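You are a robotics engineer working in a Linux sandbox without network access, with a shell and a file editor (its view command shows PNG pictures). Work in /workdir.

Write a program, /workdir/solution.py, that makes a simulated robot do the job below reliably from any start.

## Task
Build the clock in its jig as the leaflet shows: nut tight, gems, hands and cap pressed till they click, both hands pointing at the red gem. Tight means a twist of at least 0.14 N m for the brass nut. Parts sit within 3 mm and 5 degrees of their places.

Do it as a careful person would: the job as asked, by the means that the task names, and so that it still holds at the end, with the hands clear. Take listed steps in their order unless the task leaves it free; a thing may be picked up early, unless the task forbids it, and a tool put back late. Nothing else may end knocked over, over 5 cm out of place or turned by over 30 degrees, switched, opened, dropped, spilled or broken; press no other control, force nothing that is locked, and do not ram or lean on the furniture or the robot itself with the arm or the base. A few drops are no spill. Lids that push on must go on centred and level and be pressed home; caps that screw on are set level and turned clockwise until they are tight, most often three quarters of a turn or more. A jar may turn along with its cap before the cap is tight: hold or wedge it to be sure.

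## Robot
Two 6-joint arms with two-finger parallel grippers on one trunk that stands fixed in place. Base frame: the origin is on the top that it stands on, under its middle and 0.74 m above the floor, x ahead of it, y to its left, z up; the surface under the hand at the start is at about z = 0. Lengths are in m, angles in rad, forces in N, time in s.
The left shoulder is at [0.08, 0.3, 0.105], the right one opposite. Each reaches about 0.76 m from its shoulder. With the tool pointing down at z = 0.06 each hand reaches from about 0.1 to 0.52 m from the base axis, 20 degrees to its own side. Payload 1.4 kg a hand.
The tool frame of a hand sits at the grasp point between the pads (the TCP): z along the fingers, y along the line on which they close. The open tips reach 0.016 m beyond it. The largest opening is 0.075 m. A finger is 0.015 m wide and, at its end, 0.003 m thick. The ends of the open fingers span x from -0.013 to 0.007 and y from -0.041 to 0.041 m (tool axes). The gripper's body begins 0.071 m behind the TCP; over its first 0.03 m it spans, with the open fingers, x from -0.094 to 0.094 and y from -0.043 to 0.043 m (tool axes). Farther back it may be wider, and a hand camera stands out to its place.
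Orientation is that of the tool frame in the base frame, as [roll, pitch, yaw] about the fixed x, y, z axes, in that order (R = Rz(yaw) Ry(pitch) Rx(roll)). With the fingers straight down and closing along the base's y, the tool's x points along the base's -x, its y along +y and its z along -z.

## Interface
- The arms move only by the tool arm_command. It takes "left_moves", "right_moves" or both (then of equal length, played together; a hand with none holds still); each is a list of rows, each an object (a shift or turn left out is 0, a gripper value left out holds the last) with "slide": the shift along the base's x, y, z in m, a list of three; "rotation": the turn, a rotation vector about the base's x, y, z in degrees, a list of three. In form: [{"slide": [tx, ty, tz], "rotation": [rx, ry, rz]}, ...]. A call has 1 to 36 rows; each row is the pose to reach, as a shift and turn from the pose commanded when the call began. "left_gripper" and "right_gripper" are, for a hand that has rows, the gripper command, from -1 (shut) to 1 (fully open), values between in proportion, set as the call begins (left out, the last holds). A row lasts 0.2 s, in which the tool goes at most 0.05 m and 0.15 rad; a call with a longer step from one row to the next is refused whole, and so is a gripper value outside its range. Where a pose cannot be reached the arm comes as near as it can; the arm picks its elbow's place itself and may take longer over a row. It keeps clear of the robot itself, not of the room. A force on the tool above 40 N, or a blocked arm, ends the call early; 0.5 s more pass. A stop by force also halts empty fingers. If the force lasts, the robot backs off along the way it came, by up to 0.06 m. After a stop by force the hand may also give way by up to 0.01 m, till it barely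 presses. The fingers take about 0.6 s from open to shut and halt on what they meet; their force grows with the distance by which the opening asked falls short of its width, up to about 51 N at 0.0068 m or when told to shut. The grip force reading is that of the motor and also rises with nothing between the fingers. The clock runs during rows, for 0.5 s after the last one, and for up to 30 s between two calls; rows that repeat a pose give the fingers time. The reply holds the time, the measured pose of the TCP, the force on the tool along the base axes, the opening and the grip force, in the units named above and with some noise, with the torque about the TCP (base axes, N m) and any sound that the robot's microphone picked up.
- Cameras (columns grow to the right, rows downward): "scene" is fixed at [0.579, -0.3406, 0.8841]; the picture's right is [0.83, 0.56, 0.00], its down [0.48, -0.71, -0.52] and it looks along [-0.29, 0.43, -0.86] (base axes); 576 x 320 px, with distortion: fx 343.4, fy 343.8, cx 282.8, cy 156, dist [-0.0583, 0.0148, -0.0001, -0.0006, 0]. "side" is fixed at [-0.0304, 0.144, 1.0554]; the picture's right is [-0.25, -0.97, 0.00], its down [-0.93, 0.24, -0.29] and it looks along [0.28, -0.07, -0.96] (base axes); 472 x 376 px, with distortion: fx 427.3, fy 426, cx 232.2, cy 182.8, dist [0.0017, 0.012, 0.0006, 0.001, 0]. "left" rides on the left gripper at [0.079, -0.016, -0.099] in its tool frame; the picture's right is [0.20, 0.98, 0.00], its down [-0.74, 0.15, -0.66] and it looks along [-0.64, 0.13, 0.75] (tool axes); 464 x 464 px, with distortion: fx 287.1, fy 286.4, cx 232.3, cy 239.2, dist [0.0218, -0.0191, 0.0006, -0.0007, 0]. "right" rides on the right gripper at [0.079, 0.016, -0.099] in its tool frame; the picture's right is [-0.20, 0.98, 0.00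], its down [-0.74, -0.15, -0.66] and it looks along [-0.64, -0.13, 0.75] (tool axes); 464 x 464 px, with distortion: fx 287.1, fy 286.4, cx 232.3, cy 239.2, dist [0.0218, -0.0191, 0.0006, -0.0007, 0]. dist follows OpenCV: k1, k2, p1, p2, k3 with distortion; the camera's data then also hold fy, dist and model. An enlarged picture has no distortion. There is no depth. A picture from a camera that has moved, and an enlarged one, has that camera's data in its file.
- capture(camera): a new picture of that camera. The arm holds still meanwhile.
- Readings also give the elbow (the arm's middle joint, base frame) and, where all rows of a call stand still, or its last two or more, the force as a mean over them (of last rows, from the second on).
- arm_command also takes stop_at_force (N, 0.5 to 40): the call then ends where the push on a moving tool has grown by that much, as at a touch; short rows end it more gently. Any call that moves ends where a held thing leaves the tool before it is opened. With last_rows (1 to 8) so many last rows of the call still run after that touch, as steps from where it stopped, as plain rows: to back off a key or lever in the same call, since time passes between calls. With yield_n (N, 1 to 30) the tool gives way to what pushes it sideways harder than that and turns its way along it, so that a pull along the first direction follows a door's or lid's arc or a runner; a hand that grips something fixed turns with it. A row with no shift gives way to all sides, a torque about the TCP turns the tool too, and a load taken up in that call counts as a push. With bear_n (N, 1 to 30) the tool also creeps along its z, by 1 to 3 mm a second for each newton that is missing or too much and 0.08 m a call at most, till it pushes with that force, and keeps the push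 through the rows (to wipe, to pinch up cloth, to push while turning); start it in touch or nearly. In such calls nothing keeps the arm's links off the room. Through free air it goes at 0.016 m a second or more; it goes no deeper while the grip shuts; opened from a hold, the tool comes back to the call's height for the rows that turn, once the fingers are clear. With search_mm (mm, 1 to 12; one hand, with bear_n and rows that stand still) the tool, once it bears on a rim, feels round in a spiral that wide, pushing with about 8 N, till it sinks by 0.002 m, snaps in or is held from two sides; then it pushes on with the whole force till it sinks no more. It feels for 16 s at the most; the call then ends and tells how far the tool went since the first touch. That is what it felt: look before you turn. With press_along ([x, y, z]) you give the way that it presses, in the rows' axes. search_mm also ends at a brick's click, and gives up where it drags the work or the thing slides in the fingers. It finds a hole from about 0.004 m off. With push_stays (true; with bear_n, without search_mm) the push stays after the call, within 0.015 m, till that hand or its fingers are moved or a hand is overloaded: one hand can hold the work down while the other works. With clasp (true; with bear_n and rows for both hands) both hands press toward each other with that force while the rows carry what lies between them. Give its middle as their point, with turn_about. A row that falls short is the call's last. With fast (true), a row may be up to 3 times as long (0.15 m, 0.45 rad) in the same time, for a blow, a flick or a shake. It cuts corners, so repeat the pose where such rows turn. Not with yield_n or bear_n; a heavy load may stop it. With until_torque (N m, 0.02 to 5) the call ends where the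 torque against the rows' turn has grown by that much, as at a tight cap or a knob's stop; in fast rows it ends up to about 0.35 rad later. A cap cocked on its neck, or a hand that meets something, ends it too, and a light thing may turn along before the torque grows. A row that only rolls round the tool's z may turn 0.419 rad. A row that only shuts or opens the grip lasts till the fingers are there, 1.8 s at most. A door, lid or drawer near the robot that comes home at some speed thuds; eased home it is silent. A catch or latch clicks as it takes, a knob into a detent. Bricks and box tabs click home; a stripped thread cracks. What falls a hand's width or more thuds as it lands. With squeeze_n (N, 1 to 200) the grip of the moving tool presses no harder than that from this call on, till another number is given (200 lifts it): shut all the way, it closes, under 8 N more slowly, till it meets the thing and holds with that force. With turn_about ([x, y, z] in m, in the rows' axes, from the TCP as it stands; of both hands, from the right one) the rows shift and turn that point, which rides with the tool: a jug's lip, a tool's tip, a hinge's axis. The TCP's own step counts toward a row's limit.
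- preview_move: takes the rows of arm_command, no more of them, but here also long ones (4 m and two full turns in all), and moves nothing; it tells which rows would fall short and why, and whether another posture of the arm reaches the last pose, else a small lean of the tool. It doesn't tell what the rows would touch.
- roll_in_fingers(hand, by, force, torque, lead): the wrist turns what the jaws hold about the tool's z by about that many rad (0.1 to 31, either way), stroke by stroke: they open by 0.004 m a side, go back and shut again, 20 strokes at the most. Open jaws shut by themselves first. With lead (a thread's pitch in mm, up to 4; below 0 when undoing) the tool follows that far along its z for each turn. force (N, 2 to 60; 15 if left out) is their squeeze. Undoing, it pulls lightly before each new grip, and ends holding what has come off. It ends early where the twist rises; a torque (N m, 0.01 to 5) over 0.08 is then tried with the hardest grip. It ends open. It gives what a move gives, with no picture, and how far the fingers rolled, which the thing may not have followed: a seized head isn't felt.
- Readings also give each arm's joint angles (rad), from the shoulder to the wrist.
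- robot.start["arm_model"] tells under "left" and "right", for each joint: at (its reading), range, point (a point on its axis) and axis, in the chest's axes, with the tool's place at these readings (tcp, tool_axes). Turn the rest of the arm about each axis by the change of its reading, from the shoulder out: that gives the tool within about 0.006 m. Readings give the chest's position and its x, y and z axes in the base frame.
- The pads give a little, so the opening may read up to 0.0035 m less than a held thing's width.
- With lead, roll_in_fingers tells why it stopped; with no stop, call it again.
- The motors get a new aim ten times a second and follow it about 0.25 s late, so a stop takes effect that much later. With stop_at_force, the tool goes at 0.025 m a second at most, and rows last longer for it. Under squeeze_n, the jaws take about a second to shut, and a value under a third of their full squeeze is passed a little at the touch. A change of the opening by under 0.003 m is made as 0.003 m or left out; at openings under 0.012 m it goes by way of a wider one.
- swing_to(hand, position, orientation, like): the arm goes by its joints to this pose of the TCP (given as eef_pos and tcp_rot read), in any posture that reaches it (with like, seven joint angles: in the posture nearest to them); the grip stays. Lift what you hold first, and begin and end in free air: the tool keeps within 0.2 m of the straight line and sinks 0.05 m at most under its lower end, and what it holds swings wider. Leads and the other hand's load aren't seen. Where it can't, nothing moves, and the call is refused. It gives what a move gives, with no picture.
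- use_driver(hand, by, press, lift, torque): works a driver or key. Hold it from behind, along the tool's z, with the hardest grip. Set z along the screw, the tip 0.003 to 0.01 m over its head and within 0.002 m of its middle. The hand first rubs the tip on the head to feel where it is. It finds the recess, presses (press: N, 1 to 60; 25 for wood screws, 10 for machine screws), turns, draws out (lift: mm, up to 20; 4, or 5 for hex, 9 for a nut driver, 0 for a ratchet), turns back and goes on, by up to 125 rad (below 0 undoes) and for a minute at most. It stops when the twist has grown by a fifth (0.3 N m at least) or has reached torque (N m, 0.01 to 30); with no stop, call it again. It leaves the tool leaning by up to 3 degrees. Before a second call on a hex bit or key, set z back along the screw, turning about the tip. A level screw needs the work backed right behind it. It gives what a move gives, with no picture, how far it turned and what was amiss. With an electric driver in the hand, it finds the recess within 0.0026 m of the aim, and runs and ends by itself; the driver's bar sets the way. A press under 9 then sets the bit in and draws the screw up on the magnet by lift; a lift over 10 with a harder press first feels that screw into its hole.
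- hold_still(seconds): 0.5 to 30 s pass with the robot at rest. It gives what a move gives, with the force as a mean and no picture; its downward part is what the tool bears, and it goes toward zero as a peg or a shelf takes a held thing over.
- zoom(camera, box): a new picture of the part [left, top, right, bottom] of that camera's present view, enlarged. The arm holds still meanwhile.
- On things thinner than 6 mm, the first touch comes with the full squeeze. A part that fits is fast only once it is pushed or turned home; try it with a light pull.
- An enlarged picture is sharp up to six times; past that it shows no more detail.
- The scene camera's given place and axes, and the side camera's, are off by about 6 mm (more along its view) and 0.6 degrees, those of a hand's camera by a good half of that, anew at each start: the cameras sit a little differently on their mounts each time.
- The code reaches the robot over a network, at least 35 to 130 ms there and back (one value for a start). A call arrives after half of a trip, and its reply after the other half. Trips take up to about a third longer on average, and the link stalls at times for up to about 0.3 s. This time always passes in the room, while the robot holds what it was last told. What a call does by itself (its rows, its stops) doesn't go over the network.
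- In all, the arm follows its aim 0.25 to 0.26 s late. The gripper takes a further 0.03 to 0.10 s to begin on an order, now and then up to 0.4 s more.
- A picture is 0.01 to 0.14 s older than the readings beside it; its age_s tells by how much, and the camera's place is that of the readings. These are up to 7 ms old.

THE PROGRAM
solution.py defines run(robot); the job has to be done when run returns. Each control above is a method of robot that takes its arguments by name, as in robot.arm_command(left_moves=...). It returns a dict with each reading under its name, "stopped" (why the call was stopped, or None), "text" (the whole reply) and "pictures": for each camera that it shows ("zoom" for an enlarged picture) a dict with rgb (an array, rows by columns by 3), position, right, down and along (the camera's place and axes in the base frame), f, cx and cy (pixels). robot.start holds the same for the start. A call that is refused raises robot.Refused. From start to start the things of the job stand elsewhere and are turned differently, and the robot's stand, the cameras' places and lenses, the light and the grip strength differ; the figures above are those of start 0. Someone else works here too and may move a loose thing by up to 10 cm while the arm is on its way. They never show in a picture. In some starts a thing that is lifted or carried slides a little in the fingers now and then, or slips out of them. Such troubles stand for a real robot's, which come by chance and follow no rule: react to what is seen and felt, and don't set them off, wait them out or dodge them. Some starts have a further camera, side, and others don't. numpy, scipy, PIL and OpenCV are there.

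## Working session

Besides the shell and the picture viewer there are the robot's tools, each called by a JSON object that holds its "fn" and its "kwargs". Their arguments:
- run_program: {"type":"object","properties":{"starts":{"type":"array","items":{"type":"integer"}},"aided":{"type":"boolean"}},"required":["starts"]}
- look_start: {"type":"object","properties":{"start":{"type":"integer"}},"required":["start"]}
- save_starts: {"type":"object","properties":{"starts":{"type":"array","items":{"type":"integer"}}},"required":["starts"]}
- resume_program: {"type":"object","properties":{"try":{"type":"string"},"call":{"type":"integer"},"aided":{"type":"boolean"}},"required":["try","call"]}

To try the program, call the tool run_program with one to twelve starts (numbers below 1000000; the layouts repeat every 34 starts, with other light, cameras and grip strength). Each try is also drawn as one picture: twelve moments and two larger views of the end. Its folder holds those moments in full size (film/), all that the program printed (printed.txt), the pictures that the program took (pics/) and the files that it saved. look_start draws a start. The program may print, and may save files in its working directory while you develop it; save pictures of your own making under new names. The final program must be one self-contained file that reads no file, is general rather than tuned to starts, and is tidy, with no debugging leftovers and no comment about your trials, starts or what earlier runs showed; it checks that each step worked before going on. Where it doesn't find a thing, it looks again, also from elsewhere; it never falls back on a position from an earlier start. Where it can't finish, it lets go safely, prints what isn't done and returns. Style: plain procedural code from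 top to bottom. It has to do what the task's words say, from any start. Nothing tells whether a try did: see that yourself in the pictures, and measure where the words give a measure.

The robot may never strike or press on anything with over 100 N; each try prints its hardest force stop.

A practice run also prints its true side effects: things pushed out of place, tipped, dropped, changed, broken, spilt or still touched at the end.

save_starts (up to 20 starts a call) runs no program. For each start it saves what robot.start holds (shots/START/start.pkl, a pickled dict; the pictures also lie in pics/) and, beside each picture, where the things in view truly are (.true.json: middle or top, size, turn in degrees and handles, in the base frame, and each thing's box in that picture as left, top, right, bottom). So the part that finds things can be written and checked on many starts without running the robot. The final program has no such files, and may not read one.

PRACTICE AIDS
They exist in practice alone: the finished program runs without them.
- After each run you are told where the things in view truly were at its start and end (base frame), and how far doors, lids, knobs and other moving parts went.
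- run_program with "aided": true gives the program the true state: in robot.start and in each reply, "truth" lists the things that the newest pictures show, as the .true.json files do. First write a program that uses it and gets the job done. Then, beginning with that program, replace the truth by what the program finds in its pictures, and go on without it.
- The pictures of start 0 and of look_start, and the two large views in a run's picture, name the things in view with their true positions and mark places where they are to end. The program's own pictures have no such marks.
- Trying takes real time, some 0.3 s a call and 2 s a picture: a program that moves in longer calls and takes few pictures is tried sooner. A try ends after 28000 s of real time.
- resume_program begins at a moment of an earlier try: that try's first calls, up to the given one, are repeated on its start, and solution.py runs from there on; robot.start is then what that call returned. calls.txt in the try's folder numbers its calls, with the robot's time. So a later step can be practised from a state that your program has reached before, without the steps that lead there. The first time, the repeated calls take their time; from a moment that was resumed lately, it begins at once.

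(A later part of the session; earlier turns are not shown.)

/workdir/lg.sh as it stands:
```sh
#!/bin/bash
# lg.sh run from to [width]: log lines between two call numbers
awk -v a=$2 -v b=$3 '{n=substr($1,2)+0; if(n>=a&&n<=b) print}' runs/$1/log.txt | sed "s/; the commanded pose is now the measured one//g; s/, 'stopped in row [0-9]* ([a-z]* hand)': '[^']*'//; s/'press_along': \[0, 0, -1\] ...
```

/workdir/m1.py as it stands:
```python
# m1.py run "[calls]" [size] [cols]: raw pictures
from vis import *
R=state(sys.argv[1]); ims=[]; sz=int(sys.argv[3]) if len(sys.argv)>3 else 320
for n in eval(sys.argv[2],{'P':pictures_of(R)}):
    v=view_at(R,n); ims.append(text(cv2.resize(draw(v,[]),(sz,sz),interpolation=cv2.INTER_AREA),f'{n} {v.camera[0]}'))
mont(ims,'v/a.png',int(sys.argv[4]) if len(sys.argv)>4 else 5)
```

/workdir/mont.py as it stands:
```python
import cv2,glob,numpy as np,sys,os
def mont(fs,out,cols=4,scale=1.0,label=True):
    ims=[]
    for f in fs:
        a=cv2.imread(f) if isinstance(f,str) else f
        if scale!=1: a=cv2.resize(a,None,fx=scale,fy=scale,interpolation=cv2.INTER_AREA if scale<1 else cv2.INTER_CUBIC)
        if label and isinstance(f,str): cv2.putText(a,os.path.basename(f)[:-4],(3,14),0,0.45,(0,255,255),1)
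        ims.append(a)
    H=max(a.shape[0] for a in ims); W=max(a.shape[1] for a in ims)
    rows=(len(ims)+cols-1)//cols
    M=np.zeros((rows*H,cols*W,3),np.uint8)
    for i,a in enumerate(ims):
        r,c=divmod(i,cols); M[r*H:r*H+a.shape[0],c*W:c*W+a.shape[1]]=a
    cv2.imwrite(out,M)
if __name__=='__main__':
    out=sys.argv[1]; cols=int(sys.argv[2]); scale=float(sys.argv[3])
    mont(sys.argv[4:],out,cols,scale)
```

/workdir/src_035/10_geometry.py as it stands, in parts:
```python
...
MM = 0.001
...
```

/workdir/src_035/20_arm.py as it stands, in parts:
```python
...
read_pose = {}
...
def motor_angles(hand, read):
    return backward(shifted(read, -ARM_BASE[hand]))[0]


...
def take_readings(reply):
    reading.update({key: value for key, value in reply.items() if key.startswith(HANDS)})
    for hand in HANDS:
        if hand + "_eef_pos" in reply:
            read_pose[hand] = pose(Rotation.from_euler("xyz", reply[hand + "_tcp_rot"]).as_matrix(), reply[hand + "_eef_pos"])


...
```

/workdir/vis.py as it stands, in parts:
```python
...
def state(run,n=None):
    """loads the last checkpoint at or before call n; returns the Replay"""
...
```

```bash
cd /workdir && cat src/75_dial.py src/80_nut.py; cat dev.py | head -70
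```

```text
# ---------------------------------------------------------------- the dial: pinched at its rim by the left hand, watched by the right

RIM_GAP, RIM_BITE, RIM_CLEAR = 0.022, 0.011, -0.014


def rim_grasp(angle, slant, pitch, bite=RIM_BITE):
    """A pose of the tool in the dial's frame: at this angle round the rim, slanted from the radius and pitched down, camera up."""
    R = turn(UP * (angle + slant + np.pi)) @ turn([0, pitch, 0]) @ np.array([[0.0, 0, 1], [-1, 0, 0], [0, -1, 0]])
    return pose(R, turn(UP * angle) @ [DIAL_RADIUS - bite, 0, 2 * MM] - 0.014 * R[:, 2])


def ways_to_pinch(D, slant, angles, pitches, gap, heights, lift):
    """For the dial at D: the costs, angles and pitches of the grasps that can be reached, left, and lifted."""
    ways = []
    for angle in np.array(angles) * DEG:
        for pitch in np.array(pitches) * DEG:
            poses = [D @ rim_grasp(angle, slant, pitch, bite) for bite in (RIM_BITE, RIM_CLEAR)]
            room = min(joints_for("left", shifted(T, height * UP))[1] for T in poses for height in (0, lift))
            if room > 0.04 and all(clearance(heights, placed(T, gripper_points(gap)[1])) > 2 * MM for T in poses):
                ways.append((4 * max(0.22 - room, 0) + pitch, angle, pitch))
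    return ways


def plan_dial(dial, seat):
    """How to pinch the dial where it lies and at its seat, so that little is left to turn."""
    heights, plans = height_map([thing for thing in things if thing is not dial], 4 * MM), []
    for slant in np.arange(-20, 71, 10) * DEG:
        picks = ways_to_pinch(dial.T, slant, range(0, 360, 5), (16, 20, 24), RIM_GAP, heights, 0.06)
        sets = ways_to_pinch(shifted(seat, 4 * MM * UP), slant, range(60, 300, 5), (6, 8, 10, 13), 0.012, heights, 0.06)
        plans += [(pick[0] + 2 * put[0] + 0.15 * abs(slant) + 0.3 * abs(wrap(pick[1] - put[1])) + 0.3 * abs(np.sin(2 * put[1])), slant, pick[1:], put[1:])
                  for pick in picks for put in sets]
    if not plans:
        raise Trouble("the dial lies where it cannot be gripped")
    return min(plans)[1:]


def watch(kind, T, reach, turns=(-6, -3, 0, 3, 6)):
    """Where the right camera shows the base or the dial, which is about at T."""
    view, slack = close_up("right", T[:3, 3], 0.135), [4 * DEG] * 3 + [0.01] * 3
    starts = [T @ level((0, 0, 0), a * DEG) for a in turns]
    ranked = match(view, SHAPES[kind], starts, grid([reach, reach, 0], reach / 4) @ view.T[:3, :3].T, reach / 4)
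    found = max((fit([view], SHAPES[kind], start, slack, 4 * MM) for start in (T, ranked[0][1], ranked[1][1])), key=lambda found: found.quality)
    righted = twelve_o_clock(view, found.T) if kind == "dial" else None
    if righted is not None:
        found = fit([view], SHAPES[kind], righted, slack, 2 * MM)
    log("watch", kind, found.quality, found.T, dm(difference(found.T, T)), righted is not None)
    if found.quality < 0.25:
        raise Trouble(f"the {kind} is not where it should be")
    return found.T


def post_watcher(seat):
    """Sets the right camera to watch the seat."""
    T = viewpoint("right", seat[:3, 3], room_around(things + [Record(kind="dial", T=shifted(seat, 0.1 * UP))]), 0.33)
    if T is None:
        raise Trouble("there is no place from which to watch the jig")
    park("left")
    travel("right", T)


def pinch_dial(seat):
    """Takes the dial up. Returns how it is held, with the grasps in which it was taken and is to be laid on the seat."""
    set_gap("left", RIM_GAP)
    for _ in range(3):
        dial = the("dial")
        slant, (angle, pitch), (last_angle, last_pitch) = plan_dial(dial, seat)
        log("dial plan", slant / DEG, angle / DEG, pitch / DEG, last_angle / DEG, last_pitch / DEG)
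        before = rim_grasp(angle, slant, pitch, RIM_CLEAR)
        travel("left", shifted(dial.T @ before, 0.05 * UP))
        try:
            check_host("left", dial, 0.28)
        except Trouble:
            look_for(dial, 1.0)
            post_watcher(seat)
            continue
        follow("left", [dial.T @ before], 0.012)
        settle("left", dial.T @ before, 1.5 * MM, 2 * MM)
        check_host("left", dial)
        settle("left", dial.T @ rim_grasp(angle, slant, pitch), 1.2 * MM, 1.5 * MM)
        set_gap("left", 0.0, 12)
        follow("left", [shifted(dial.T @ rim_grasp(angle, slant, pitch), 0.07 * UP)], 0.008)
        set_gap("left", 0.0)
        log("dial gap", gap_of("left") / MM)
        if gap_of("left") > 0.7 * MM:
            note("pedestal", flat_at(dial.T, 0))
            return Record(hand="left", thing=dial, inside=inverse(rim_grasp(angle, slant, 0)),
                          first=(dial.T, angle, slant, pitch), last=(seat, last_angle, slant, last_pitch))
        set_gap("left", RIM_GAP)
    raise Trouble("the dial could not be gripped")


def dial_over(held, place, height):
    """The pose of the tool that holds the dial's middle this high over the place."""
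    R = (place[0] @ rim_grasp(*place[1:]))[:3, :3]
    return pose(R, place[0][:3, 3] + height * UP - R @ held.inside[:3, 3])


def release_dial(held, place):
    """Lets the dial down on its far edge, opens, follows its near edge down and draws away."""
    follow("left", [dial_over(held, place, 0.010)], 0.004)
    held.thing.T = level(place[0][:3, 3], yaw_of(tool("left") @ held.inside))
    set_gap("left", 0.010)
    under, clear = (shifted(place[0] @ rim_grasp(*place[1:], bite), 4 * MM * UP) for bite in (RIM_BITE, RIM_CLEAR))
    follow("left", [under], 0.005)
    follow("left", [clear, shifted(clear, 0.06 * UP)], 0.008)


def lay_dial(seat, correction):
    """Lowers the dial over the movement's thread, turned as it comes. Where that fails it goes back to where it lay."""
    held = pinch_dial(seat)
    try:
        travel("left", dial_over(held, held.last, 0.055), held)
        for height in (0.045, 0.042, 0.028, 0.018):
            held.thing.T = correction @ watch("dial", inverse(correction) @ tool("left") @ held.inside, 0.012)
            held.inside = inverse(tool("left")) @ held.thing.T
            log("dial off", placed(inverse(seat), held.thing.T[:3, 3]) / MM, tilt_of(held.thing.T) / DEG)
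            settle("left", dial_over(held, held.last, height), 0.8 * MM, 2 * MM)
    except Trouble:
        follow("left", [dial_over(held, held.last, 0.06)], 0.008)
        travel("left", dial_over(held, held.first, 0.07), held)
        settle("left", dial_over(held, held.first, 0.035), 2 * MM, 2 * MM)
        release_dial(held, held.first)
        raise
    release_dial(held, held.last)


def turn_dial(seat, correction):
    """Strokes the dial's rim with the shut fingers till the peg drops into its hole."""
    dial, ended = the("dial"), None

    def at_rim(angle, radius, height=-4 * MM):
        return seat @ level((0, 0, 0), angle) @ pose(hand_turn(-np.pi / 2), [radius, 0, height + 0.016])

    set_gap("left", 0.0)
    for _ in range(12):
        dial.T = correction @ watch("dial", inverse(correction) @ flat_at(dial.T, seat[2, 3] + 2 * MM), 0.008, range(-15, 15, 3))
        lies = inverse(seat) @ dial.T
        log("dial lies", lies)
        if np.linalg.norm(lies[:3, 3]) > 9 * MM:
            raise Trouble("the dial is not on the movement's thread")
        if abs(yaw_of(lies)) < 3.5 * DEG and tilt_of(lies) + lies[2, 3] / PEG_RADIUS < 3.3 * DEG:
            rise("left", 0.04)
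            dial.T, dial.fixed = seat.copy(), True
            return
        sweep = -np.sign(yaw_of(lies)) * min(1.1 * abs(yaw_of(lies)) + 6 * DEG, 56 * DEG)
        arc = np.pi / 2 + sweep * np.linspace(-0.5, 0.5, 4 + int(abs(sweep) / (4 * DEG)))
        if ended is None:
            travel("left", at_rim(arc[0], 0.112, 0.03))
        else:
            follow("left", [at_rim(a, 0.112) for a in np.linspace(ended, arc[0], 4)])
        settle("left", at_rim(arc[0], 0.110), 2 * MM, 1.5 * MM)
        follow("left", [at_rim(a, 0.104) for a in [arc[0]] * 5 + list(arc)], bear_n=3, press_along=[0, -1, 0])
        log("stroked", inverse(seat) @ tool("left"), reading["left_contact_force"])
        ended = arc[-1]
        follow("left", [at_rim(ended, 0.112)], 0.006)
        dial.T = dial.T @ level((0, 0, 0), np.sign(sweep) * min(0.9 * abs(sweep), abs(yaw_of(lies))))
    raise Trouble("the dial does not drop onto its peg")


def fit_dial():
    seat = the("base").T @ level(BASE_TOP * UP)
    post_watcher(seat)
    correction = the("base").T @ inverse(watch("base", the("base").T, 0.012))
    for _ in range(3):
        try:
            if np.linalg.norm((the("dial").T - seat)[:3, 3]) > 9 * MM:
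                lay_dial(seat, correction)
                checkpoint("dial on")
            return turn_dial(seat, correction)
        except Trouble as trouble:
            print(f"dial: {trouble}")
            log("TROUBLE", "dial", trouble)
            rise("left", 0.03)
    raise Trouble("the dial could not be set in")


# ---------------------------------------------------------------- the nut

NUT_GAP, SNUG, TIGHT = 0.036, 0.1, 0.22


def over_nut(angle, height=0.0):
    axis = placed(the("dial").T, [0, 0, 0.0245 + height])
    return pose(hand_turn(bearing_of("left", axis) + angle * DEG), axis)


def nut_stroke(snug):
    """Turns the nut on by one stroke of the wrist. Returns the degrees turned, and whether the twist stopped it."""
    def present_angle():
        return wrap(yaw_of(inverse(over_nut(0)) @ tool("left"))) / -DEG

    first, last, pace = (80, -40, 5) if snug else (105, -105, 7)
    follow("left", [over_nut(a) for a in np.linspace(present_angle(), first, 2 + int(abs(first - present_angle()) / 20))], fast=True)
    settle("left", over_nut(first), 1.5 * MM, 2 * MM)
    set_gap("left", 0.0, 200 if snug else 20)
    if not -4 * MM < gap_of("left") - width_of("nut") < 2 * MM:
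        raise Trouble("the nut is not between the fingers")
    reply = follow("left", [over_nut(a) for a in np.arange(first - pace, last - 1, -pace)], until_torque=TIGHT if snug else SNUG)
    turned = first - present_angle()
    log("nut turned", turned, reply["stopped"], reading["left_contact_force"], reading["left_wrist_torque"])
    set_gap("left", NUT_GAP)
    return turned, "torque" in str(reply["stopped"])


def tighten_nut():
    """Runs the nut down stroke by stroke, and once it is snug turns it on with the hardest grip till it is tight."""
    total, snug, in_place = 0.0, False, False
    set_gap("left", NUT_GAP)
    for _ in range(22):
        try:
            if not in_place:
                reach_for("left", over_nut(0, 0.035))
                check_host("left", the("dial"))
                settle("left", over_nut(0, 0.022), 1.5 * MM, 4 * MM)
                follow("left", [over_nut(0)], 0.008)
            turned, stopped = nut_stroke(snug)
        except Trouble as trouble:
            print(f"nut: {trouble}")
            log("TROUBLE", "nut", trouble)
            set_gap("left", NUT_GAP)
            rise("left", 0.035)
            in_place = False
            continue
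        total, in_place = total + turned, True
        if snug and stopped and total > 4 * 360:
            rise("left", 0.04)
            return
        snug = stopped
    raise Trouble("the nut does not get tight")
import pickle, time, base64, zlib, traceback
LOG=open('log.txt','w'); REC=open('rec.pkl','wb'); CALLS=[0]; T0=time.time(); T1=[]
def fmt(x):
    if isinstance(x,np.ndarray): return np.round(x,1).tolist() if x.ndim==1 else where(x)
    return round(float(x),2) if isinstance(x,(float,np.floating)) else x
def where(T): return '(%.1f %.1f %.1f y%.1f t%.1f)'%(*T[:3,3]/MM,yaw_of(T)/DEG,tilt_of(T)/DEG)
def log(*a): print('[%d %ds]'%(CALLS[0],time.time()-T0),*[fmt(x) for x in a],file=LOG,flush=True)
def dm(d): return 'r%s s%s'%(np.round(d[:3]/DEG,1).tolist(),np.round(d[3:]/MM,1).tolist())
def slim(r): return {**r,'pictures':{k:{**p,'rgb':None} for k,p in r.get('pictures',{}).items()}}
plain_call=call
def call(control,**a):
    if CALLS[0]==0 and REC.tell()==0: pickle.dump(robot.start,REC)
    CALLS[0]+=1
    if not T1: T1.append(time.time())
    if time.time()-T1[0]>globals().get('LIMIT',5400): log('TIMEOUT'); raise SystemError('out of real time')
    try: r=plain_call(control,**a)
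    except Trouble as e:
        pickle.dump((control,a,str(e)),REC); REC.flush(); log('REFUSED',e); raise
    pickle.dump((control,a,slim(r)),REC); REC.flush()
    extra={k:v for k,v in r.items() if 'cx and cy' not in k and not k.startswith(HANDS+('chest',)) and k not in('text','clock','pictures','truth','arm_model','taken') and v is not None}
    for k in r:
        if 'out of reach' in k: extra[k[:20]]=str(r[k])[-70:]
    if extra: log('  >',control,{k:v for k,v in a.items() if 'moves' not in k},extra)
    return r
STATE=('things','fixes','arm_error','mount_error','mount_given','table_colour','opening','lenses','reading','read_pose','trim','holding','fallen','depth_errors','failed_picks','false_sightings','NAME')
NAME={}
def checkpoint(name):
    log('CHECKPOINT',name); NAME['n']=name if name!='resumed' else NAME.get('n'); pickle.dump({k:globals()[k] for k in STATE},open('state_%d.pkl'%CALLS[0],'wb'))
def resume(r):
    global robot
    robot=r; log('start keys',[k for k in r.start if not k.startswith(HANDS)],r.start.get('clock'))
    st=pickle.loads(zlib.decompress(base64.b64decode(BLOB)))
    key=min(st,key=lambda k:abs(k-r.start.get('clock',k))); s=st[key]
    for k,v in s.items(): globals()[k]=v
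    take_readings(r.start); checkpoint('resumed')
def go_on(r):
    resume(r); todo=list(JOB); the('base').fixed=True
    for t in things:
        if t.fixed and t.kind in todo: todo.remove(t.kind)
    try:
        if NAME.get('n')=='nut on': tighten_nut(); checkpoint('nut')
        while todo and todo[0] not in globals().get('UNTIL',()):
            if todo[0] not in globals().get('SKIP',()): do(todo[0]); checkpoint(todo[0])
            todo.pop(0)
    except Trouble as e: log('STOPPED',e); print('stopped',e)
    clear_hands(); print('not done',todo)
plain_run=run
def run(r):
    try: plain_run(r)
    except Exception as e:
        log('CRASH',traceback.format_exc()); print('CRASH',repr(e)[:200],NAME)
```

```bash
cd /workdir && grep -n "CHECKPOINT\|TROUBLE" runs/035_start43/log.txt | cut -c1-150; grep -n "steel" runs/035_start43/log.txt | grep -v "search\|survey" | cut -c1-200 | head -60
```

```text
2:[42 278s] CHECKPOINT survey
11:[59 319s] TROUBLE movement the movement has slid down in the fingers
35:[94 377s] CHECKPOINT movement
52:[120 421s] CHECKPOINT rubber washer
66:[157 501s] CHECKPOINT dial on
72:[167 522s] CHECKPOINT dial
92:[198 585s] TROUBLE in set_in the steel washer does not go over the shaft True
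93:[198 585s] TROUBLE steel washer the steel washer does not go over the shaft
209:[464 1313s] TROUBLE steel washer no steel washer was found
311:[688 2045s] TROUBLE steel washer no steel washer was found
415:[915 2716s] TROUBLE steel washer no steel washer was found
519:[1144 3370s] TROUBLE steel washer no steel washer was found
578:[1280 3764s] TROUBLE looking the left hand does not get to its aim
625:[1363 3991s] TROUBLE steel washer no steel washer was found
73:[167 524s] plan steel washer (412.0 -161.3 18.0 y7.0 t0.1) right (409.4 -162.4 32.8 y-158.2 t154.9) lean 25.0 direct True rough False 1.85 gap 37.0
74:[172 532s] inspect right steel washer (413.6 -162.8 15.5 y6.7 t0.2) q 0.76 s 0.87 moved [1.6, -1.5, -2.6] sunk 2.57
76:[177 542s] gap steel washer 7 20.8
77:[178 545s] gap steel washer 20 20.4
78:[180 548s] in hand steel washer q 0.66 s 0.73 r[0.1, 0.1, 0.1] s[-1.1, -0.0, -2.4] [2.8, -0.0, 11.0]
80:[185 560s] in hand steel washer q 0.82 s 0.73 r[0.1, 0.3, 0.1] s[0.3, 0.0, -0.4] [3.1, 0.0, 10.5]
84:[191 569s] in hand steel washer q 0.85 s 0.69 r[0.2, 0.1, 0.1] s[-0.1, -0.0, 0.1] [3.0, -0.0, 10.6]
88:[196 578s] in hand steel washer q 0.67 s 0.64 r[0.6, -6.9, -0.5] s[1.4, 0.0, -0.2] [4.5, 0.0, 10.4]
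90:[198 585s] in hand steel washer q 0.52 s 0.42 r[0.1, 21.4, -0.1] s[1.1, -0.0, -2.6] [5.3, 0.0, 7.9]
92:[198 585s] TROUBLE in set_in the steel washer does not go over the shaft True
93:[198 585s] TROUBLE steel washer the steel washer does not go over the shaft
95:[202 601s] in hand steel washer q 0.6 s 0.12 r[-0.2, 6.4, 0.2] s[-0.9, 0.1, -0.3] [4.4, 0.1, 7.7]
97:[207 611s] inspect failed steel washer None
98:[208 611s] inspect failed steel washer None
209:[464 1313s] TROUBLE steel washer no steel washer was found
311:[688 2045s] TROUBLE steel washer no steel washer was found
415:[915 2716s] TROUBLE steel washer no steel washer was found
519:[1144 3370s] TROUBLE steel washer no steel washer was found
625:[1363 3991s] TROUBLE steel washer no steel washer was found
626:[1363 3991s] STOPPED the steel washer could not be set in
```

```bash
cd /workdir && ./lg.sh 035_start43 167 222 200; python3 m1.py 035_start43 "[n for n in P if 170<n<216]" 300 5; cat u4.py y3.py
```

```text
[167 522s] CHECKPOINT dial
[167 524s] plan steel washer (412.0 -161.3 18.0 y7.0 t0.1) right (409.4 -162.4 32.8 y-158.2 t154.9) lean 25.0 direct True rough False 1.85 gap 37.0
[172 532s] inspect right steel washer (413.6 -162.8 15.5 y6.7 t0.2) q 0.76 s 0.87 moved [1.6,-1.5,-2.6] sunk 2.57
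[176 537s] arrived True r[-0.2,0.0,0.3] s[-1.1,0.8,0.0]
[177 542s] gap steel washer 7 20.8
[178 545s] gap steel washer 20 20.4
[180 548s] in hand steel washer q 0.66 s 0.73 r[0.1,0.1,0.1] s[-1.1,-0.0,-2.4] [2.8,-0.0,11.0]
[184 560s] host dial q 0.58 r[0.6,0.2,2.3] s[-4.7,1.7,0.6]
[185 560s] in hand steel washer q 0.82 s 0.73 r[0.1,0.3,0.1] s[0.3,0.0,-0.4] [3.1,0.0,10.5]
[185 560s] off [3.1,-4.2,39.2] 0.85
[189 568s] settled [-0.3,0.6,40.0]
[190 568s] host dial q 0.59 r[-0.1,0.1,-0.0] s[-0.6,-0.1,-0.6]
[191 569s] in hand steel washer q 0.85 s 0.69 r[0.2,0.1,0.1] s[-0.1,-0.0,0.1] [3.0,-0.0,10.6]
[191 569s] off [1.2,-0.0,40.6] 0.18
[194 577s] settled [0.1,0.3,33.7]
[195 577s] host dial q 0.6 r[0.1,-0.1,-0.0] s[0.2,0.2,1.0]
[196 578s] in hand steel washer q 0.67 s 0.64 r[0.6,-6.9,-0.5] s[1.4,0.0,-0.2] [4.5,0.0,10.4]
[196 578s] off [-0.1,-0.3,32.8] 6.93
[198 585s] in hand steel washer q 0.52 s 0.42 r[0.1,21.4,-0.1] s[1.1,-0.0,-2.6] [5.3,0.0,7.9]
[198 585s] ring at [8.7,1.2,23.8] 18.18
[198 585s] TROUBLE in set_in the steel washer does not go over the shaft True
[198 585s] TROUBLE steel washer the steel washer does not go over the shaft
[199 591s] lay (179.5 33.1 14.6 y-80.0 t165.0) (180.1 29.6 4.7 y85.0 t25.0)
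[202 601s] in hand steel washer q 0.6 s 0.12 r[-0.2,6.4,0.2] s[-0.9,0.1,-0.3] [4.4,0.1,7.7]
[204 608s] laid r[0.6,-0.2,-0.0] s[-0.7,-1.1,3.2] (179.2 29.3 8.4 y84.1 t30.8) [-0.1,0.9,7.2]
[207 611s] inspect failed steel washer None
[208 611s] inspect failed steel washer None
[212 624s] search ['steel washer'] [160.0,35.6,0.0] 1 []
[216 636s] search ['steel washer'] [200.0,-4.4,0.0] 1 []
[220 648s] search ['steel washer'] [200.0,115.6,0.0] 1 []
[222 652s] search ['steel washer'] [80.0,75.6,0.0] 1 []
# u4.py run kind x y calls : truth of the nearest such thing
from vis import *
R=Replay(sys.argv[1]); kind=sys.argv[2]; p=np.array([float(sys.argv[3]),float(sys.argv[4])])*MM; last=None
for n in range(int(sys.argv[5]),int(sys.argv[6])+1):
    r=R.calls[n-1][2]
    tr=[t for t in (r.get('truth') or []) if kind in t['name']] if isinstance(r,dict) else []
    if tr:
        t=min(tr,key=lambda t:np.linalg.norm(np.array(t['centre'][:2])-p)); s=(t['name'],t['centre'],t['yaw'],t['tilt'])
        if s!=last: print(n,*s)
        last=s
# true offsets of rings at entry (ahead,left) and their heights, vs. the estimate
from vis import *
import re
names={'rubber washer':'rubber washer','steel washer':'steel washer','nut':'brass nut','hour hand':'hour hand','minute hand':'minute hand'}
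rows={k:[] for k in names}
for d in sorted(sum((glob.glob('runs/%s_start*'%a) for a in sys.argv[1:]),[])):
    run=d[5:]; R=Replay(run); begin(R.start); L=open(d+'/log.txt').read().split('\n'); kind=None; out=[]; mv=None
    for c in R.calls:
        for t in (c[2].get('truth') or []) if isinstance(c[2],dict) else []:
            if t['name']=='clock movement': mv=t
    for j,l in enumerate(L):
        m=re.search(r'\] inspect (left|right) ',l)
        if m: hand=m.group(1)
        m=re.search(r'\] in hand ([a-z ]+?) q',l)
        if m: kind=m.group(1)
        m=re.search(r'^\[(\d+) .*\] settled \[(.*?)\]',l)
        if m and kind in ('rubber washer','steel washer','nut') and 'host' not in L[j+1]:
            n=int(m.group(1)); est=np.array(eval(m.group(2))); r=R.calls[n-1][2]; take_readings(r); P=read_pose[hand]
            tr=[t for t in r.get('truth') or [] if t['name']==names[kind]]
            mv=([t for t in r.get('truth') or [] if t['name']=='clock movement']+[None])[0]
            if not tr or not mv: continue
            t=tr[0]; o=(np.array(t['centre'])-mv['centre'])[:2]/MM-turn(UP*(mv['yaw']+90)*DEG)[:2,0]*6; a=unit(-P[:2,0]); e=o
            seat={'rubber washer':36+2,'steel washer':44+1,'nut':46+4}[kind]
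            dz=t['centre'][2]/MM-seat-est[2]
            out.append('%s %s(%.1f,%.1f) z%.1f'%(kind[:3],hand[0],e@a,e@[-a[1],a[0]],dz)); rows[kind].append((e@a,e@[-a[1],a[0]],dz,np.hypot(*o)))
    if out: print(run,*out,sep='  ')
for k,r in rows.items():
    if r: print(k,len(r),np.mean(r,0),np.std(r,0))
```

View /workdir/v/a.png

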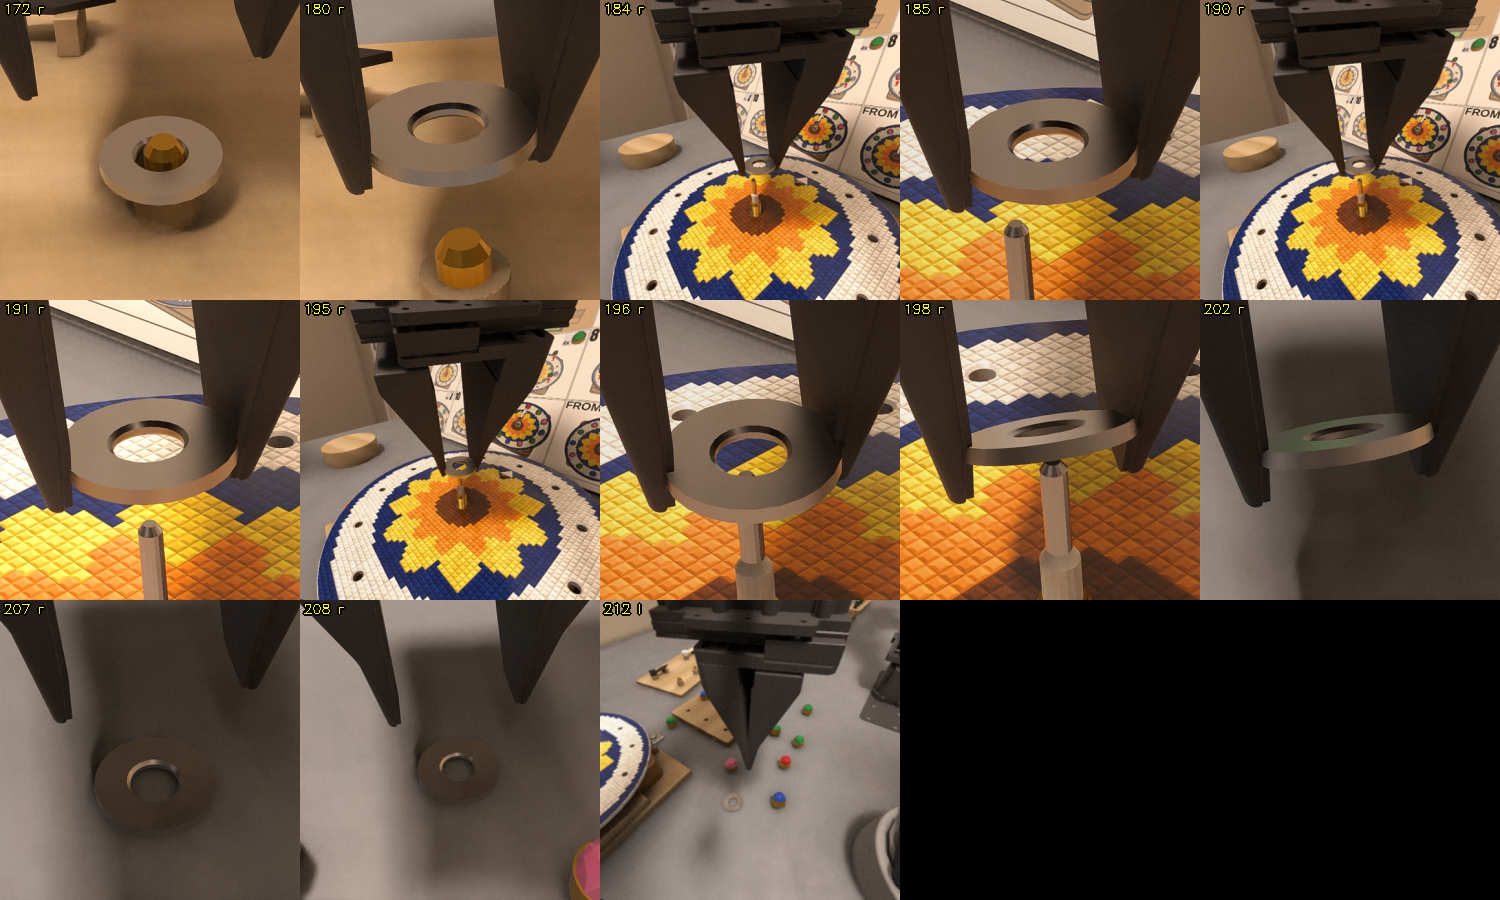

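```bash
cd /workdir && python3 u4.py 035_start43 "steel" 400 -100 172 208; python3 u4.py 035_start43 "dial" 400 -100 172 208; cat > z3.py <<'E'
from vis import *
R=state('035_start43',170)
for n in range(184,199):
    c=R.calls[n-1]; r=c[2]; 
    if 'right_eef_pos' in r: take_readings(r); print(n,c[0],len(c[1].get('right_moves',[])),np.round(np.array(c[1]['right_moves'][-1]['slide'])/MM,1),np.round(read_pose['right'][:3,3]/MM,1),r['right_contact_force'],np.round(motor_angles('right',read_pose['right']),2))
E
python3 z3.py; grep -h "plan steel\|plan rubber\|plan nut" runs/03[345]*/log.txt | sed -E 's/.*plan ([a-z ]+) \(.*\) (left|right) .* lean ([-0-9.]+) direct (\w+) rough \w+ ([0-9.]+).*/\1 \2 \3 \4/' | sort | uniq -c
```

```text
172 steel washer [0.414, -0.145, 0.019] -81.0 0
177 steel washer [0.414, -0.145, 0.019] -82.0 0
179 steel washer [0.417, -0.144, 0.038] -82.0 0
181 steel washer [0.337, 0.129, 0.093] -42.0 1
182 steel washer [0.339, 0.124, 0.082] -41.0 2
183 steel washer [0.341, 0.127, 0.085] -41.0 1
186 steel washer [0.338, 0.127, 0.082] -41.0 0
187 steel washer [0.339, 0.13, 0.087] -41.0 1
188 steel washer [0.338, 0.129, 0.089] -41.0 1
189 steel washer [0.337, 0.128, 0.086] -41.0 0
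192 steel washer [0.333, 0.122, 0.075] -53.0 6
193 steel washer [0.335, 0.125, 0.077] -53.0 6
194 steel washer [0.335, 0.126, 0.078] -53.0 7
196 steel washer [0.335, 0.126, 0.079] -53.0 7
197 steel washer [0.342, 0.137, 0.072] -48.0 25
199 steel washer [0.336, 0.13, 0.097] -47.0 26
200 steel washer [0.175, 0.035, 0.026] -8.0 33
201 steel washer [0.174, 0.037, 0.028] -7.0 32
203 steel washer [0.174, 0.038, 0.015] -7.0 31
204 steel washer [0.174, 0.037, 0.01] -7.0 31
205 steel washer [0.176, 0.035, 0.001] -10.0 0
172 clock dial [0.336, 0.128, 0.042] -88.0 0
186 arm_command 3 [-5.2  0.2 -0.1] [329.5 136.7 101.5] [2.5, 4.0, 0.3] [1.01 0.68 1.03 0.93 0.04 0.06]
187 arm_command 3 [-0.1  1.   2.1] [330.9 139.7 106.4] [-1.6, -1.5, -0.1] [1.01 0.68 1.02 0.93 0.05 0.06]
188 arm_command 3 [-1.5 -2.  -2.8] [330.9 138.2 107. ] [-1.9, -2.6, -1.8] [1.01 0.68 1.01 0.94 0.05 0.06]
189 arm_command 3 [-1.5 -0.5 -3.4] [328.7 137.8 104.6] [0.9, 1.7, 1.2] [1.01 0.68 1.02 0.94 0.05 0.05]
192 arm_command 3 [-0.8 -0.7 -6.7] [326.  134.5  94. ] [-1.1, -1.9, -1.0] [1.01 0.68 1.06 0.93 0.05 0.05]
193 arm_command 3 [2.7 3.2 4.1] [328.5 136.5  96.4] [1.5, 1.8, 0.3] [1.01 0.68 1.05 0.92 0.05 0.05]
194 arm_command 3 [0.2 1.2 1.7] [328.6 138.   97.8] [0.2, -0.4, -0.9] [1.01 0.68 1.05 0.91 0.05 0.05]
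197 arm_command 8 [  0.7   2.1 -21. ] [334.5 148.7  86.4] [-2.2, -3.3, 3.2] [1.01 0.85 0.79 1.08 0.05 0.05]
      5 nut left 0.0 True
      3 nut left 10.0 True
      3 nut left 15.0 True
      6 nut left 20.0 True
      9 nut left 25.0 True
      6 nut left 30.0 True
      2 nut left 5.0 True
      4 nut right 0.0 False
      2 nut right 25.0 True
      1 rubber washer left -5.0 True
     18 rubber washer left 0.0 True
      7 rubber washer left 10.0 True
      7 rubber washer left 15.0 True
      1 rubber washer left 20.0 True
      2 rubber washer left 25.0 True
      5 rubber washer left 5.0 True
      5 steel washer left 0.0 True
      7 steel washer left 10.0 True
      7 steel washer left 15.0 True
      3 steel washer left 20.0 True
      6 steel washer left 25.0 True
      4 steel washer left 5.0 True
      2 steel washer right 25.0 True
```

```bash
cd /workdir && grep -n "CHECKPOINT\|TROUBLE" runs/035_start49/log.txt | cut -c1-150 | tail -32; grep -m1 "survey \[" runs/035_start49/log.txt | cut -c1-1500
```

```text
2:[41 246s] CHECKPOINT survey
20:[65 311s] CHECKPOINT movement
40:[100 363s] CHECKPOINT rubber washer
54:[141 459s] CHECKPOINT dial on
60:[149 480s] CHECKPOINT dial
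78:[180 532s] CHECKPOINT steel washer
95:[208 582s] CHECKPOINT nut on
111:[273 1050s] CHECKPOINT nut
155:[317 1258s] CHECKPOINT red gem
208:[354 1358s] CHECKPOINT blue gem
296:[417 1568s] CHECKPOINT blue gem
420:[535 1807s] TROUBLE in set_in the blue gem has skidded off its seat True
421:[535 1807s] TROUBLE blue gem the blue gem has skidded off its seat
482:[575 1967s] TROUBLE in set_in the blue gem does not find its way in True
483:[575 1967s] TROUBLE blue gem the blue gem does not find its way in
573:[639 2144s] CHECKPOINT blue gem
632:[680 2251s] CHECKPOINT green gem
675:[709 2350s] CHECKPOINT green gem
774:[785 2565s] CHECKPOINT green gem
891:[869 2784s] CHECKPOINT green gem
948:[931 2925s] TROUBLE in set_in the pink gem does not find its way in True
949:[931 2925s] TROUBLE pink gem the pink gem does not find its way in
982:[954 2964s] CHECKPOINT pink gem
1023:[1006 3054s] CHECKPOINT pink gem
1035:[1029 3066s] TROUBLE pink gem the left hand does not get to its aim
1136:[1151 3232s] CHECKPOINT pink gem
1144:[1167 3241s] TROUBLE pink gem the left hand does not get to its aim
1156:[1279 3308s] TROUBLE pink gem the left hand does not get to its aim
1171:[1373 3383s] TROUBLE pink gem the left hand does not get to its aim
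1390:[1818 3989s] TROUBLE pink gem the pink gem could not be gripped
[41 246s] survey [('base', '(345.1 328.1 0.0 y-0.8 t0.0)'), ('tray', '(296.7 94.1 0.0 y-0.7 t0.0)'), ('dial', '(430.8 600.9 30.0 y-11.7 t0.0)'), ('board', '(466.8 50.7 0.0 y3.0 t0.0)'), ('cap', '(384.2 23.6 0.0 y2.4 t0.0)'), ('rubber washer', '(430.5 132.2 18.0 y-0.6 t0.2)'), ('green gem', '(296.3 114.6 12.0 y-1.1 t0.0)'), ('steel washer', '(431.4 82.8 18.0 y3.1 t0.2)'), ('pink gem', '(337.0 73.2 12.0 y3.8 t0.3)'), ('red gem', '(296.3 74.2 12.0 y-0.3 t0.1)'), ('blue gem', '(336.7 113.9 12.0 y-5.4 t0.1)'), ('pink gem', '(204.6 -63.6 4.1 y-78.7 t31.0)'), ('blue gem', '(285.3 -34.4 4.0 y8.0 t0.0)'), ('minute hand', '(493.5 42.6 18.0 y-86.6 t0.3)'), ('hour hand', '(489.7 140.1 18.0 y-86.9 t0.1)'), ('movement', '(251.0 497.3 0.1 y-38.7 t0.2)'), ('green gem', '(284.5 -69.6 4.1 y89.1 t31.0)'), ('green gem', '(167.7 29.1 4.0 y-2.2 t0.1)'), ('pink gem', '(61.6 141.8 4.0 y-3.7 t0.1)'), ('nut', '(433.6 34.4 18.0 y2.9 t0.1)'), ('gem', '(332.1 180.9 12.1 y-138.4 t134.0)')]
```

```bash
cd /workdir && ./lg.sh 035_start49 1006 1420 220 | grep -v "preview\|host\|in hand\|rubbed\|pressed\|relaxed" | head -90
```

```text
[1006 3054s] lies pink gem (0.3 0.8 2.3 y-1.6 t0.9) 0.69 0.84
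[1006 3054s] placed True
[1006 3054s] CHECKPOINT pink gem
[1024 3060s] plan pink gem (153.4 289.5 4.0 y-3.4 t0.2) left (154.6 296.4 22.9 y-98.9 t145.1) lean -35.0 direct False rough False 1.89 gap 31.0
[1025 3060s]   > arm_command {'squeeze_n': 200,'left_gripper': -0.17333333333333334} {'stops so far': '1,the hardest at 43 N'}
[1026 3064s]   > arm_command {} {'stops so far': '1,the hardest at 43 N','left hand out of rea': ": the arm would meet the robot's body; short by 0.006 m and 0.087 rad)"}
[1027 3065s]   > arm_command {} {'stops so far': '1,the hardest at 43 N','left hand out of rea': ": the arm would meet the robot's body; short by 0.007 m and 0.105 rad)"}
[1028 3065s]   > arm_command {} {'stops so far': '1,the hardest at 43 N','left hand out of rea': ": the arm would meet the robot's body; short by 0.008 m and 0.105 rad)"}
[1029 3066s]   > arm_command {} {'stops so far': '1,the hardest at 43 N','left hand out of rea': ": the arm would meet the robot's body; short by 0.008 m and 0.105 rad)"}
[1029 3066s] TROUBLE pink gem the left hand does not get to its aim
[1030 3067s]   > arm_command {} {'stops so far': '1,the hardest at 43 N'}
[1058 3078s] plan pink gem (204.6 -63.6 4.1 y-78.7 t31.0) right (202.2 -63.1 19.4 y-67.7 t163.3) lean -45.0 direct False rough False 2.18 gap 25.0
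[1059 3081s]   > arm_command {} {'stops so far': '1,the hardest at 43 N'}
[1060 3087s]   > arm_command {} {'stops so far': '1,the hardest at 43 N'}
[1061 3089s]   > arm_command {} {'stops so far': '1,the hardest at 43 N'}
[1062 3090s] inspect right pink gem (206.3 -61.9 5.4 y-74.2 t30.8) q 0.71 s 0.8 moved [1.8,1.7,1.4] sunk -1.35
[1063 3091s] things 24
[1072 3095s]   > arm_command {} {'stops so far': '1,the hardest at 43 N'}
[1073 3095s]   > arm_command {} {'stops so far': '1,the hardest at 43 N'}
[1074 3096s]   > arm_command {} {'stops so far': '1,the hardest at 43 N'}
[1075 3097s]   > arm_command {} {'stops so far': '1,the hardest at 43 N'}
[1076 3098s]   > arm_command {} {'stops so far': '1,the hardest at 43 N'}
[1076 3098s] arrived True r[0.2,0.2,-0.4] s[-0.5,-0.4,-0.1]
[1077 3100s]   > arm_command {'squeeze_n': 7,'right_gripper': -1.0} {'stops so far': '1,the hardest at 43 N'}
[1077 3100s] gap pink gem 7 15.3
[1078 3101s]   > arm_command {'squeeze_n': 200,'right_gripper': -1.0} {'stops so far': '1,the hardest at 43 N'}
[1078 3101s] gap pink gem 200 14.6
[1079 3103s]   > arm_command {} {'stops so far': '1,the hardest at 43 N'}
[1080 3104s] lay (279.8 50.7 31.3 y133.6 t148.5) (276.2 54.3 16.0 y118.0 t1.9)
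[1081 3113s]   > arm_command {} {'stops so far': '1,the hardest at 43 N'}
[1083 3116s]   > arm_command {} {'stops so far': '1,the hardest at 43 N'}
[1084 3120s]   > arm_command {'bear_n': 2,} {'stops so far': '1,the hardest at 43 N'}
[1084 3120s] laid r[0.5,0.9,-0.3] s[-1.7,-0.6,-0.7] (272.6 55.2 15.2 y117.0 t16.2) [-0.4,-0.1,3.5]
[1085 3121s]   > arm_command {'squeeze_n': 200,'right_gripper': -0.33333333333333326} {'stops so far': '1,the hardest at 43 N'}
[1086 3122s]   > arm_command {} {'stops so far': '1,the hardest at 43 N'}
[1087 3123s] inspect right pink gem (273.7 54.8 16.2 y137.1 t30.7) q 0.71 s 0.89 moved [-1.2,1.6,0.6] sunk -0.09
[1107 3131s] plan pink gem (273.7 54.8 16.1 y137.1 t30.7) left (267.1 61.1 32.0 y136.0 t149.3) lean 0.0 direct True rough False 0.19 gap 31.0
[1108 3137s]   > arm_command {} {'stops so far': '1,the hardest at 43 N'}
[1109 3138s]   > arm_command {} {'stops so far': '1,the hardest at 43 N'}
[1110 3143s]   > arm_command {} {'stops so far': '1,the hardest at 43 N'}
[1111 3143s]   > arm_command {} {'stops so far': '1,the hardest at 43 N'}
[1112 3144s] inspect left pink gem (278.5 48.4 16.3 y135.7 t31.2) q 0.74 s 0.84 moved [4.8,-6.4,0.1] sunk -0.16
[1113 3146s]   > arm_command {} {'stops so far': '1,the hardest at 43 N'}
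[1114 3147s]   > arm_command {} {'stops so far': '1,the hardest at 43 N'}
[1115 3148s]   > arm_command {} {'stops so far': '1,the hardest at 43 N'}
[1116 3148s]   > arm_command {} {'stops so far': '1,the hardest at 43 N'}
[1117 3149s]   > arm_command {} {'stops so far': '1,the hardest at 43 N'}
[1118 3150s]   > arm_command {} {'stops so far': '1,the hardest at 43 N'}
[1118 3150s] arrived True r[0.1,0.3,-0.1] s[-0.4,1.7,-0.2]
[1119 3152s]   > arm_command {'squeeze_n': 7,'left_gripper': -1.0} {'stops so far': '1,the hardest at 43 N'}
[1119 3152s] gap pink gem 7 15.4
[1120 3153s]   > arm_command {'squeeze_n': 200,'left_gripper': -1.0} {'stops so far': '1,the hardest at 43 N'}
[1120 3153s] gap pink gem 200 14.6
[1121 3155s]   > arm_command {} {'stops so far': '1,the hardest at 43 N'}
[1123 3160s]   > arm_command {} {'stops so far': '1,the hardest at 43 N'}
[1125 3162s] off [-3.6,-0.9,15.7] 0.79
[1126 3163s]   > arm_command {} {'stops so far': '1,the hardest at 43 N'}
[1126 3163s] settled [0.3,-0.4,13.0]
[1128 3165s] off [0.4,0.7,13.5] 0.3
[1129 3166s]   > arm_command {} {'stops so far': '1,the hardest at 43 N'}
[1130 3168s]   > arm_command {} {'stops so far': '1,the hardest at 43 N'}
[1130 3168s] settled [0.2,-0.3,6.3]
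[1131 3170s]   > arm_command {} {'stops so far': '1,the hardest at 43 N'}
[1132 3177s]   > arm_command {'bear_n': 3,} {'stops so far': '1,the hardest at 43 N'}
[1134 3179s] gauge left [5.6,-4.8,4.3] [1.8,-0.4,2.6]
[1135 3182s]   > arm_command {} {'stops so far': '1,the hardest at 43 N'}
[1137 3184s] off [3.8,-4.9,4.9] 0.81
[1138 3185s]   > arm_command {} {'stops so far': '1,the hardest at 43 N'}
[1138 3185s] settled [-0.6,0.9,12.6]
[1140 3187s] off [-0.8,1.4,12.9] 0.7
[1141 3188s]   > arm_command {} {'stops so far': '1,the hardest at 43 N'}
[1142 3189s]   > arm_command {} {'stops so far': '1,the hardest at 43 N'}
[1143 3191s]   > arm_command {} {'stops so far': '1,the hardest at 43 N'}
[1144 3193s]   > arm_command {} {'stops so far': '1,the hardest at 43 N'}
[1144 3193s] settled [0.7,0.6,5.3]
[1145 3202s]   > arm_command {'bear_n': 5,} {'stops so far': '1,the hardest at 43 N'}
[1145 3202s] touched at [0.4,0.7,0.7] [-0.1,-0.7,3.1]
[1146 3213s]   > arm_command {'bear_n': 28,} {'heard': 'snap','stops so far': '1,the hardest at 43 N'}
[1147 3220s]   > arm_command {'bear_n': 7,} {'stops so far': '1,the hardest at 43 N'}
[1148 3227s]   > arm_command {'squeeze_n': 200,'left_gripper': -0.33333333333333326} {'stops so far': '1,the hardest at 43 N'}
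[1149 3231s]   > arm_command {} {'stops so far': '1,the hardest at 43 N'}
[1151 3232s] lies pink gem (0.5 0.4 1.8 y0.6 t1.1) 0.72 0.89
[1151 3232s] placed True
[1151 3232s] CHECKPOINT pink gem
[1162 3235s] plan pink gem (153.4 289.5 4.0 y-3.4 t0.2) left (154.6 296.4 22.9 y-98.9 t145.1) lean -35.0 direct False rough False 2.14 gap 31.0
[1163 3236s]   > arm_command {'squeeze_n': 200,'left_gripper': -0.17333333333333334} {'stops so far': '1,the hardest at 43 N'}
[1164 3239s]   > arm_command {} {'stops so far': '1,the hardest at 43 N','left hand out of rea': "4: the arm would meet the robot's body; short by 0.005 m and 0.07 rad)"}
[1165 3240s]   > arm_command {} {'stops so far': '1,the hardest at 43 N','left hand out of rea': ": the arm would meet the robot's body; short by 0.008 m and 0.105 rad)"}
[1166 3241s]   > arm_command {} {'stops so far': '1,the hardest at 43 N','left hand out of rea': ": the arm would meet the robot's body; short by 0.008 m and 0.105 rad)"}
[1167 3241s]   > arm_command {} {'stops so far': '1,the hardest at 43 N','left hand out of rea': ": the arm would meet the robot's body; short by 0.007 m and 0.105 rad)"}
```

```bash
cd /workdir && sed -i "s/'arm_model','taken')/'arm_model','taken','stops so far')/" dev.py && sed -i 's/| sed "s\/; the commanded/| grep -v "{.stops so far.: .[^{]*N.}$" | sed "s\/; the commanded/' lg.sh && ./lg.sh 035_start49 1167 1900 220 | grep -v "preview\|host\|in hand\|rubbed\|pressed\|relaxed" | cut -c1-190| head -50; python3 u4.py 035_start49 "pink" 153 289 1 1500 | uniq -f1 | head; python3 m1.py 035_start49 "[n for n in P if 1010<n<1420][:10]" 300 5
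```

```text
[1167 3241s]   > arm_command {} {'stops so far': '1,the hardest at 43 N','left hand out of rea': ": the arm would meet the robot's body; short by 0.007 m and 0.105 rad)"}
[1167 3241s] TROUBLE pink gem the left hand does not get to its aim
[1188 3252s] plan pink gem (153.4 289.5 4.0 y-3.4 t0.2) left (155.2 296.3 19.9 y-105.0 t145.0) lean -35.0 direct False rough True 3.37 gap 33.0
[1192 3257s] inspect left pink gem (151.8 291.1 4.3 y1.1 t2.3) q 0.76 s 0.87 moved [-1.5,1.5,0.3] sunk -0.3
[1193 3258s] things 24
[1277 3306s] plan pink gem (151.8 291.1 4.0 y1.1 t2.3) right (152.8 284.0 23.0 y-87.6 t143.4) lean 35.0 direct False rough False 2.35 gap 31.0
[1279 3308s]   > arm_command {} {'stops so far': '1,the hardest at 43 N','left hand out of rea': "3: the arm would meet the robot's body; short by 0.005 m and 0.07 rad)"}
[1279 3308s] TROUBLE pink gem the left hand does not get to its aim
[1362 3346s] plan pink gem (151.8 291.1 4.0 y1.1 t2.3) right (152.8 284.0 23.0 y-87.6 t143.4) lean 35.0 direct False rough False 2.35 gap 31.0
[1367 3362s] inspect right pink gem (146.8 290.7 4.6 y0.5 t1.3) q 0.68 s 0.93 moved [-5.1,-0.4,0.6] sunk -0.59
[1368 3363s] things 24
[1369 3367s] plan pink gem (146.8 290.7 4.0 y0.5 t1.3) left (147.1 288.1 23.3 y96.8 t163.7) lean -15.0 direct True rough False 1.1 gap 31.0
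[1373 3383s]   > arm_command {} {'stops so far': '1,the hardest at 43 N','left hand out of rea': ": the arm would meet the robot's body; short by 0.005 m and 0.052 rad)"}
[1373 3383s] TROUBLE pink gem the left hand does not get to its aim
[1405 3401s] search ['pink gem','gem'] [160.0,288.8,0.0] 1 [('pink gem','(149.5 289.2 4.0 y0.3 t0.1)')]
[1448 3422s] search ['pink gem','gem'] [160.0,288.8,0.0] 1 []
[1448 3422s] search ['pink gem','gem'] [120.0,328.8,0.0] 0 []
[1450 3427s] search ['pink gem','gem'] [240.0,288.8,0.0] 1 []
[1452 3432s] search ['pink gem','gem'] [160.0,288.8,0.0] 1 []
[1454 3436s] search ['pink gem','gem'] [200.0,208.8,0.0] 1 []
[1456 3439s] search ['pink gem','gem'] [320.0,248.8,45.0] 1 []
[1458 3444s] search ['pink gem','gem'] [160.0,368.8,0.0] 1 []
[1458 3444s] search ['pink gem','gem'] [120.0,328.8,0.0] 0 []
[1460 3449s] search ['pink gem','gem'] [240.0,128.8,12.0] 1 []
[1460 3449s] search ['pink gem','gem'] [80.0,368.8,5.0] 0 []
[1462 3453s] search ['pink gem','gem'] [200.0,448.8,0.0] 1 []
[1464 3457s] search ['pink gem','gem'] [400.0,288.8,45.0] 1 []
[1464 3457s] search ['pink gem','gem'] [40.0,248.8,5.0] 0 []
[1466 3460s] search ['pink gem','gem'] [80.0,408.8,0.0] 1 []
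[1466 3460s] search ['pink gem','gem'] [40.0,208.8,5.0] 0 []
[1468 3465s] search ['pink gem','gem'] [280.0,88.8,12.0] 1 []
[1468 3465s] search ['pink gem','gem'] [40.0,368.8,5.0] 0 []
[1470 3470s] search ['pink gem','gem'] [240.0,488.8,0.0] 1 []
[1472 3477s]   > arm_command {} {'the left forearm leant on something,up to 16 N': '','stops so far': '1,the hardest at 43 N','left hand out of rea': ": the arm would meet the robot's body; 
[1473 3477s] search ['pink gem','gem'] [40.0,168.8,0.0] 1 []
[1474 3482s]   > arm_command {} {'the left forearm leant on something,up to 14 N': '','stops so far': '1,the hardest at 43 N'}
[1475 3483s] search ['pink gem','gem'] [360.0,88.8,0.0] 1 []
[1477 3486s] search ['pink gem','gem'] [160.0,48.8,0.0] 1 []
[1479 3491s] search ['pink gem','gem'] [280.0,528.8,0.0] 1 []
[1481 3495s] search ['pink gem','gem'] [480.0,368.8,0.0] 1 []
[1483 3499s] search ['pink gem','gem'] [440.0,88.8,8.0] 1 []
[1485 3503s] search ['pink gem','gem'] [320.0,568.8,0.0] 1 []
[1489 3513s] search ['pink gem','gem'] [160.0,-31.2,0.0] 1 []
[1493 3523s] search ['pink gem','gem'] [520.0,408.8,0.0] 1 []
[1495 3528s] search ['pink gem','gem'] [40.0,8.8,30.0] 1 []
[1497 3533s] search ['pink gem','gem'] [520.0,88.8,8.0] 1 []
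[1499 3538s] search ['pink gem','gem'] [360.0,608.8,0.0] 1 []
[1501 3541s] search ['pink gem','gem'] [80.0,608.8,0.0] 1 []
[1504 3548s] search ['pink gem','gem'] [240.0,-111.2,0.0] 1 []
[1508 3557s] search ['pink gem','gem'] [400.0,648.8,0.0] 1 []
1 pink gem [0.332, 0.075, 0.017] -90.0 0
37 pink gem [0.143, 0.289, 0.009] -112.0 0
39 pink gem [0.332, 0.075, 0.017] -90.0 0
281 pink gem [0.332, 0.076, 0.017] -90.0 0
282 pink gem [0.332, 0.075, 0.017] -90.0 0
283 pink gem [0.333, 0.075, 0.017] -90.0 0
324 pink gem [0.332, 0.075, 0.017] -90.0 0
326 pink gem [0.332, 0.074, 0.017] -90.0 0
421 pink gem [0.143, 0.289, 0.009] -112.0 0
431 pink gem [0.332, 0.074, 0.017] -90.0 0
```

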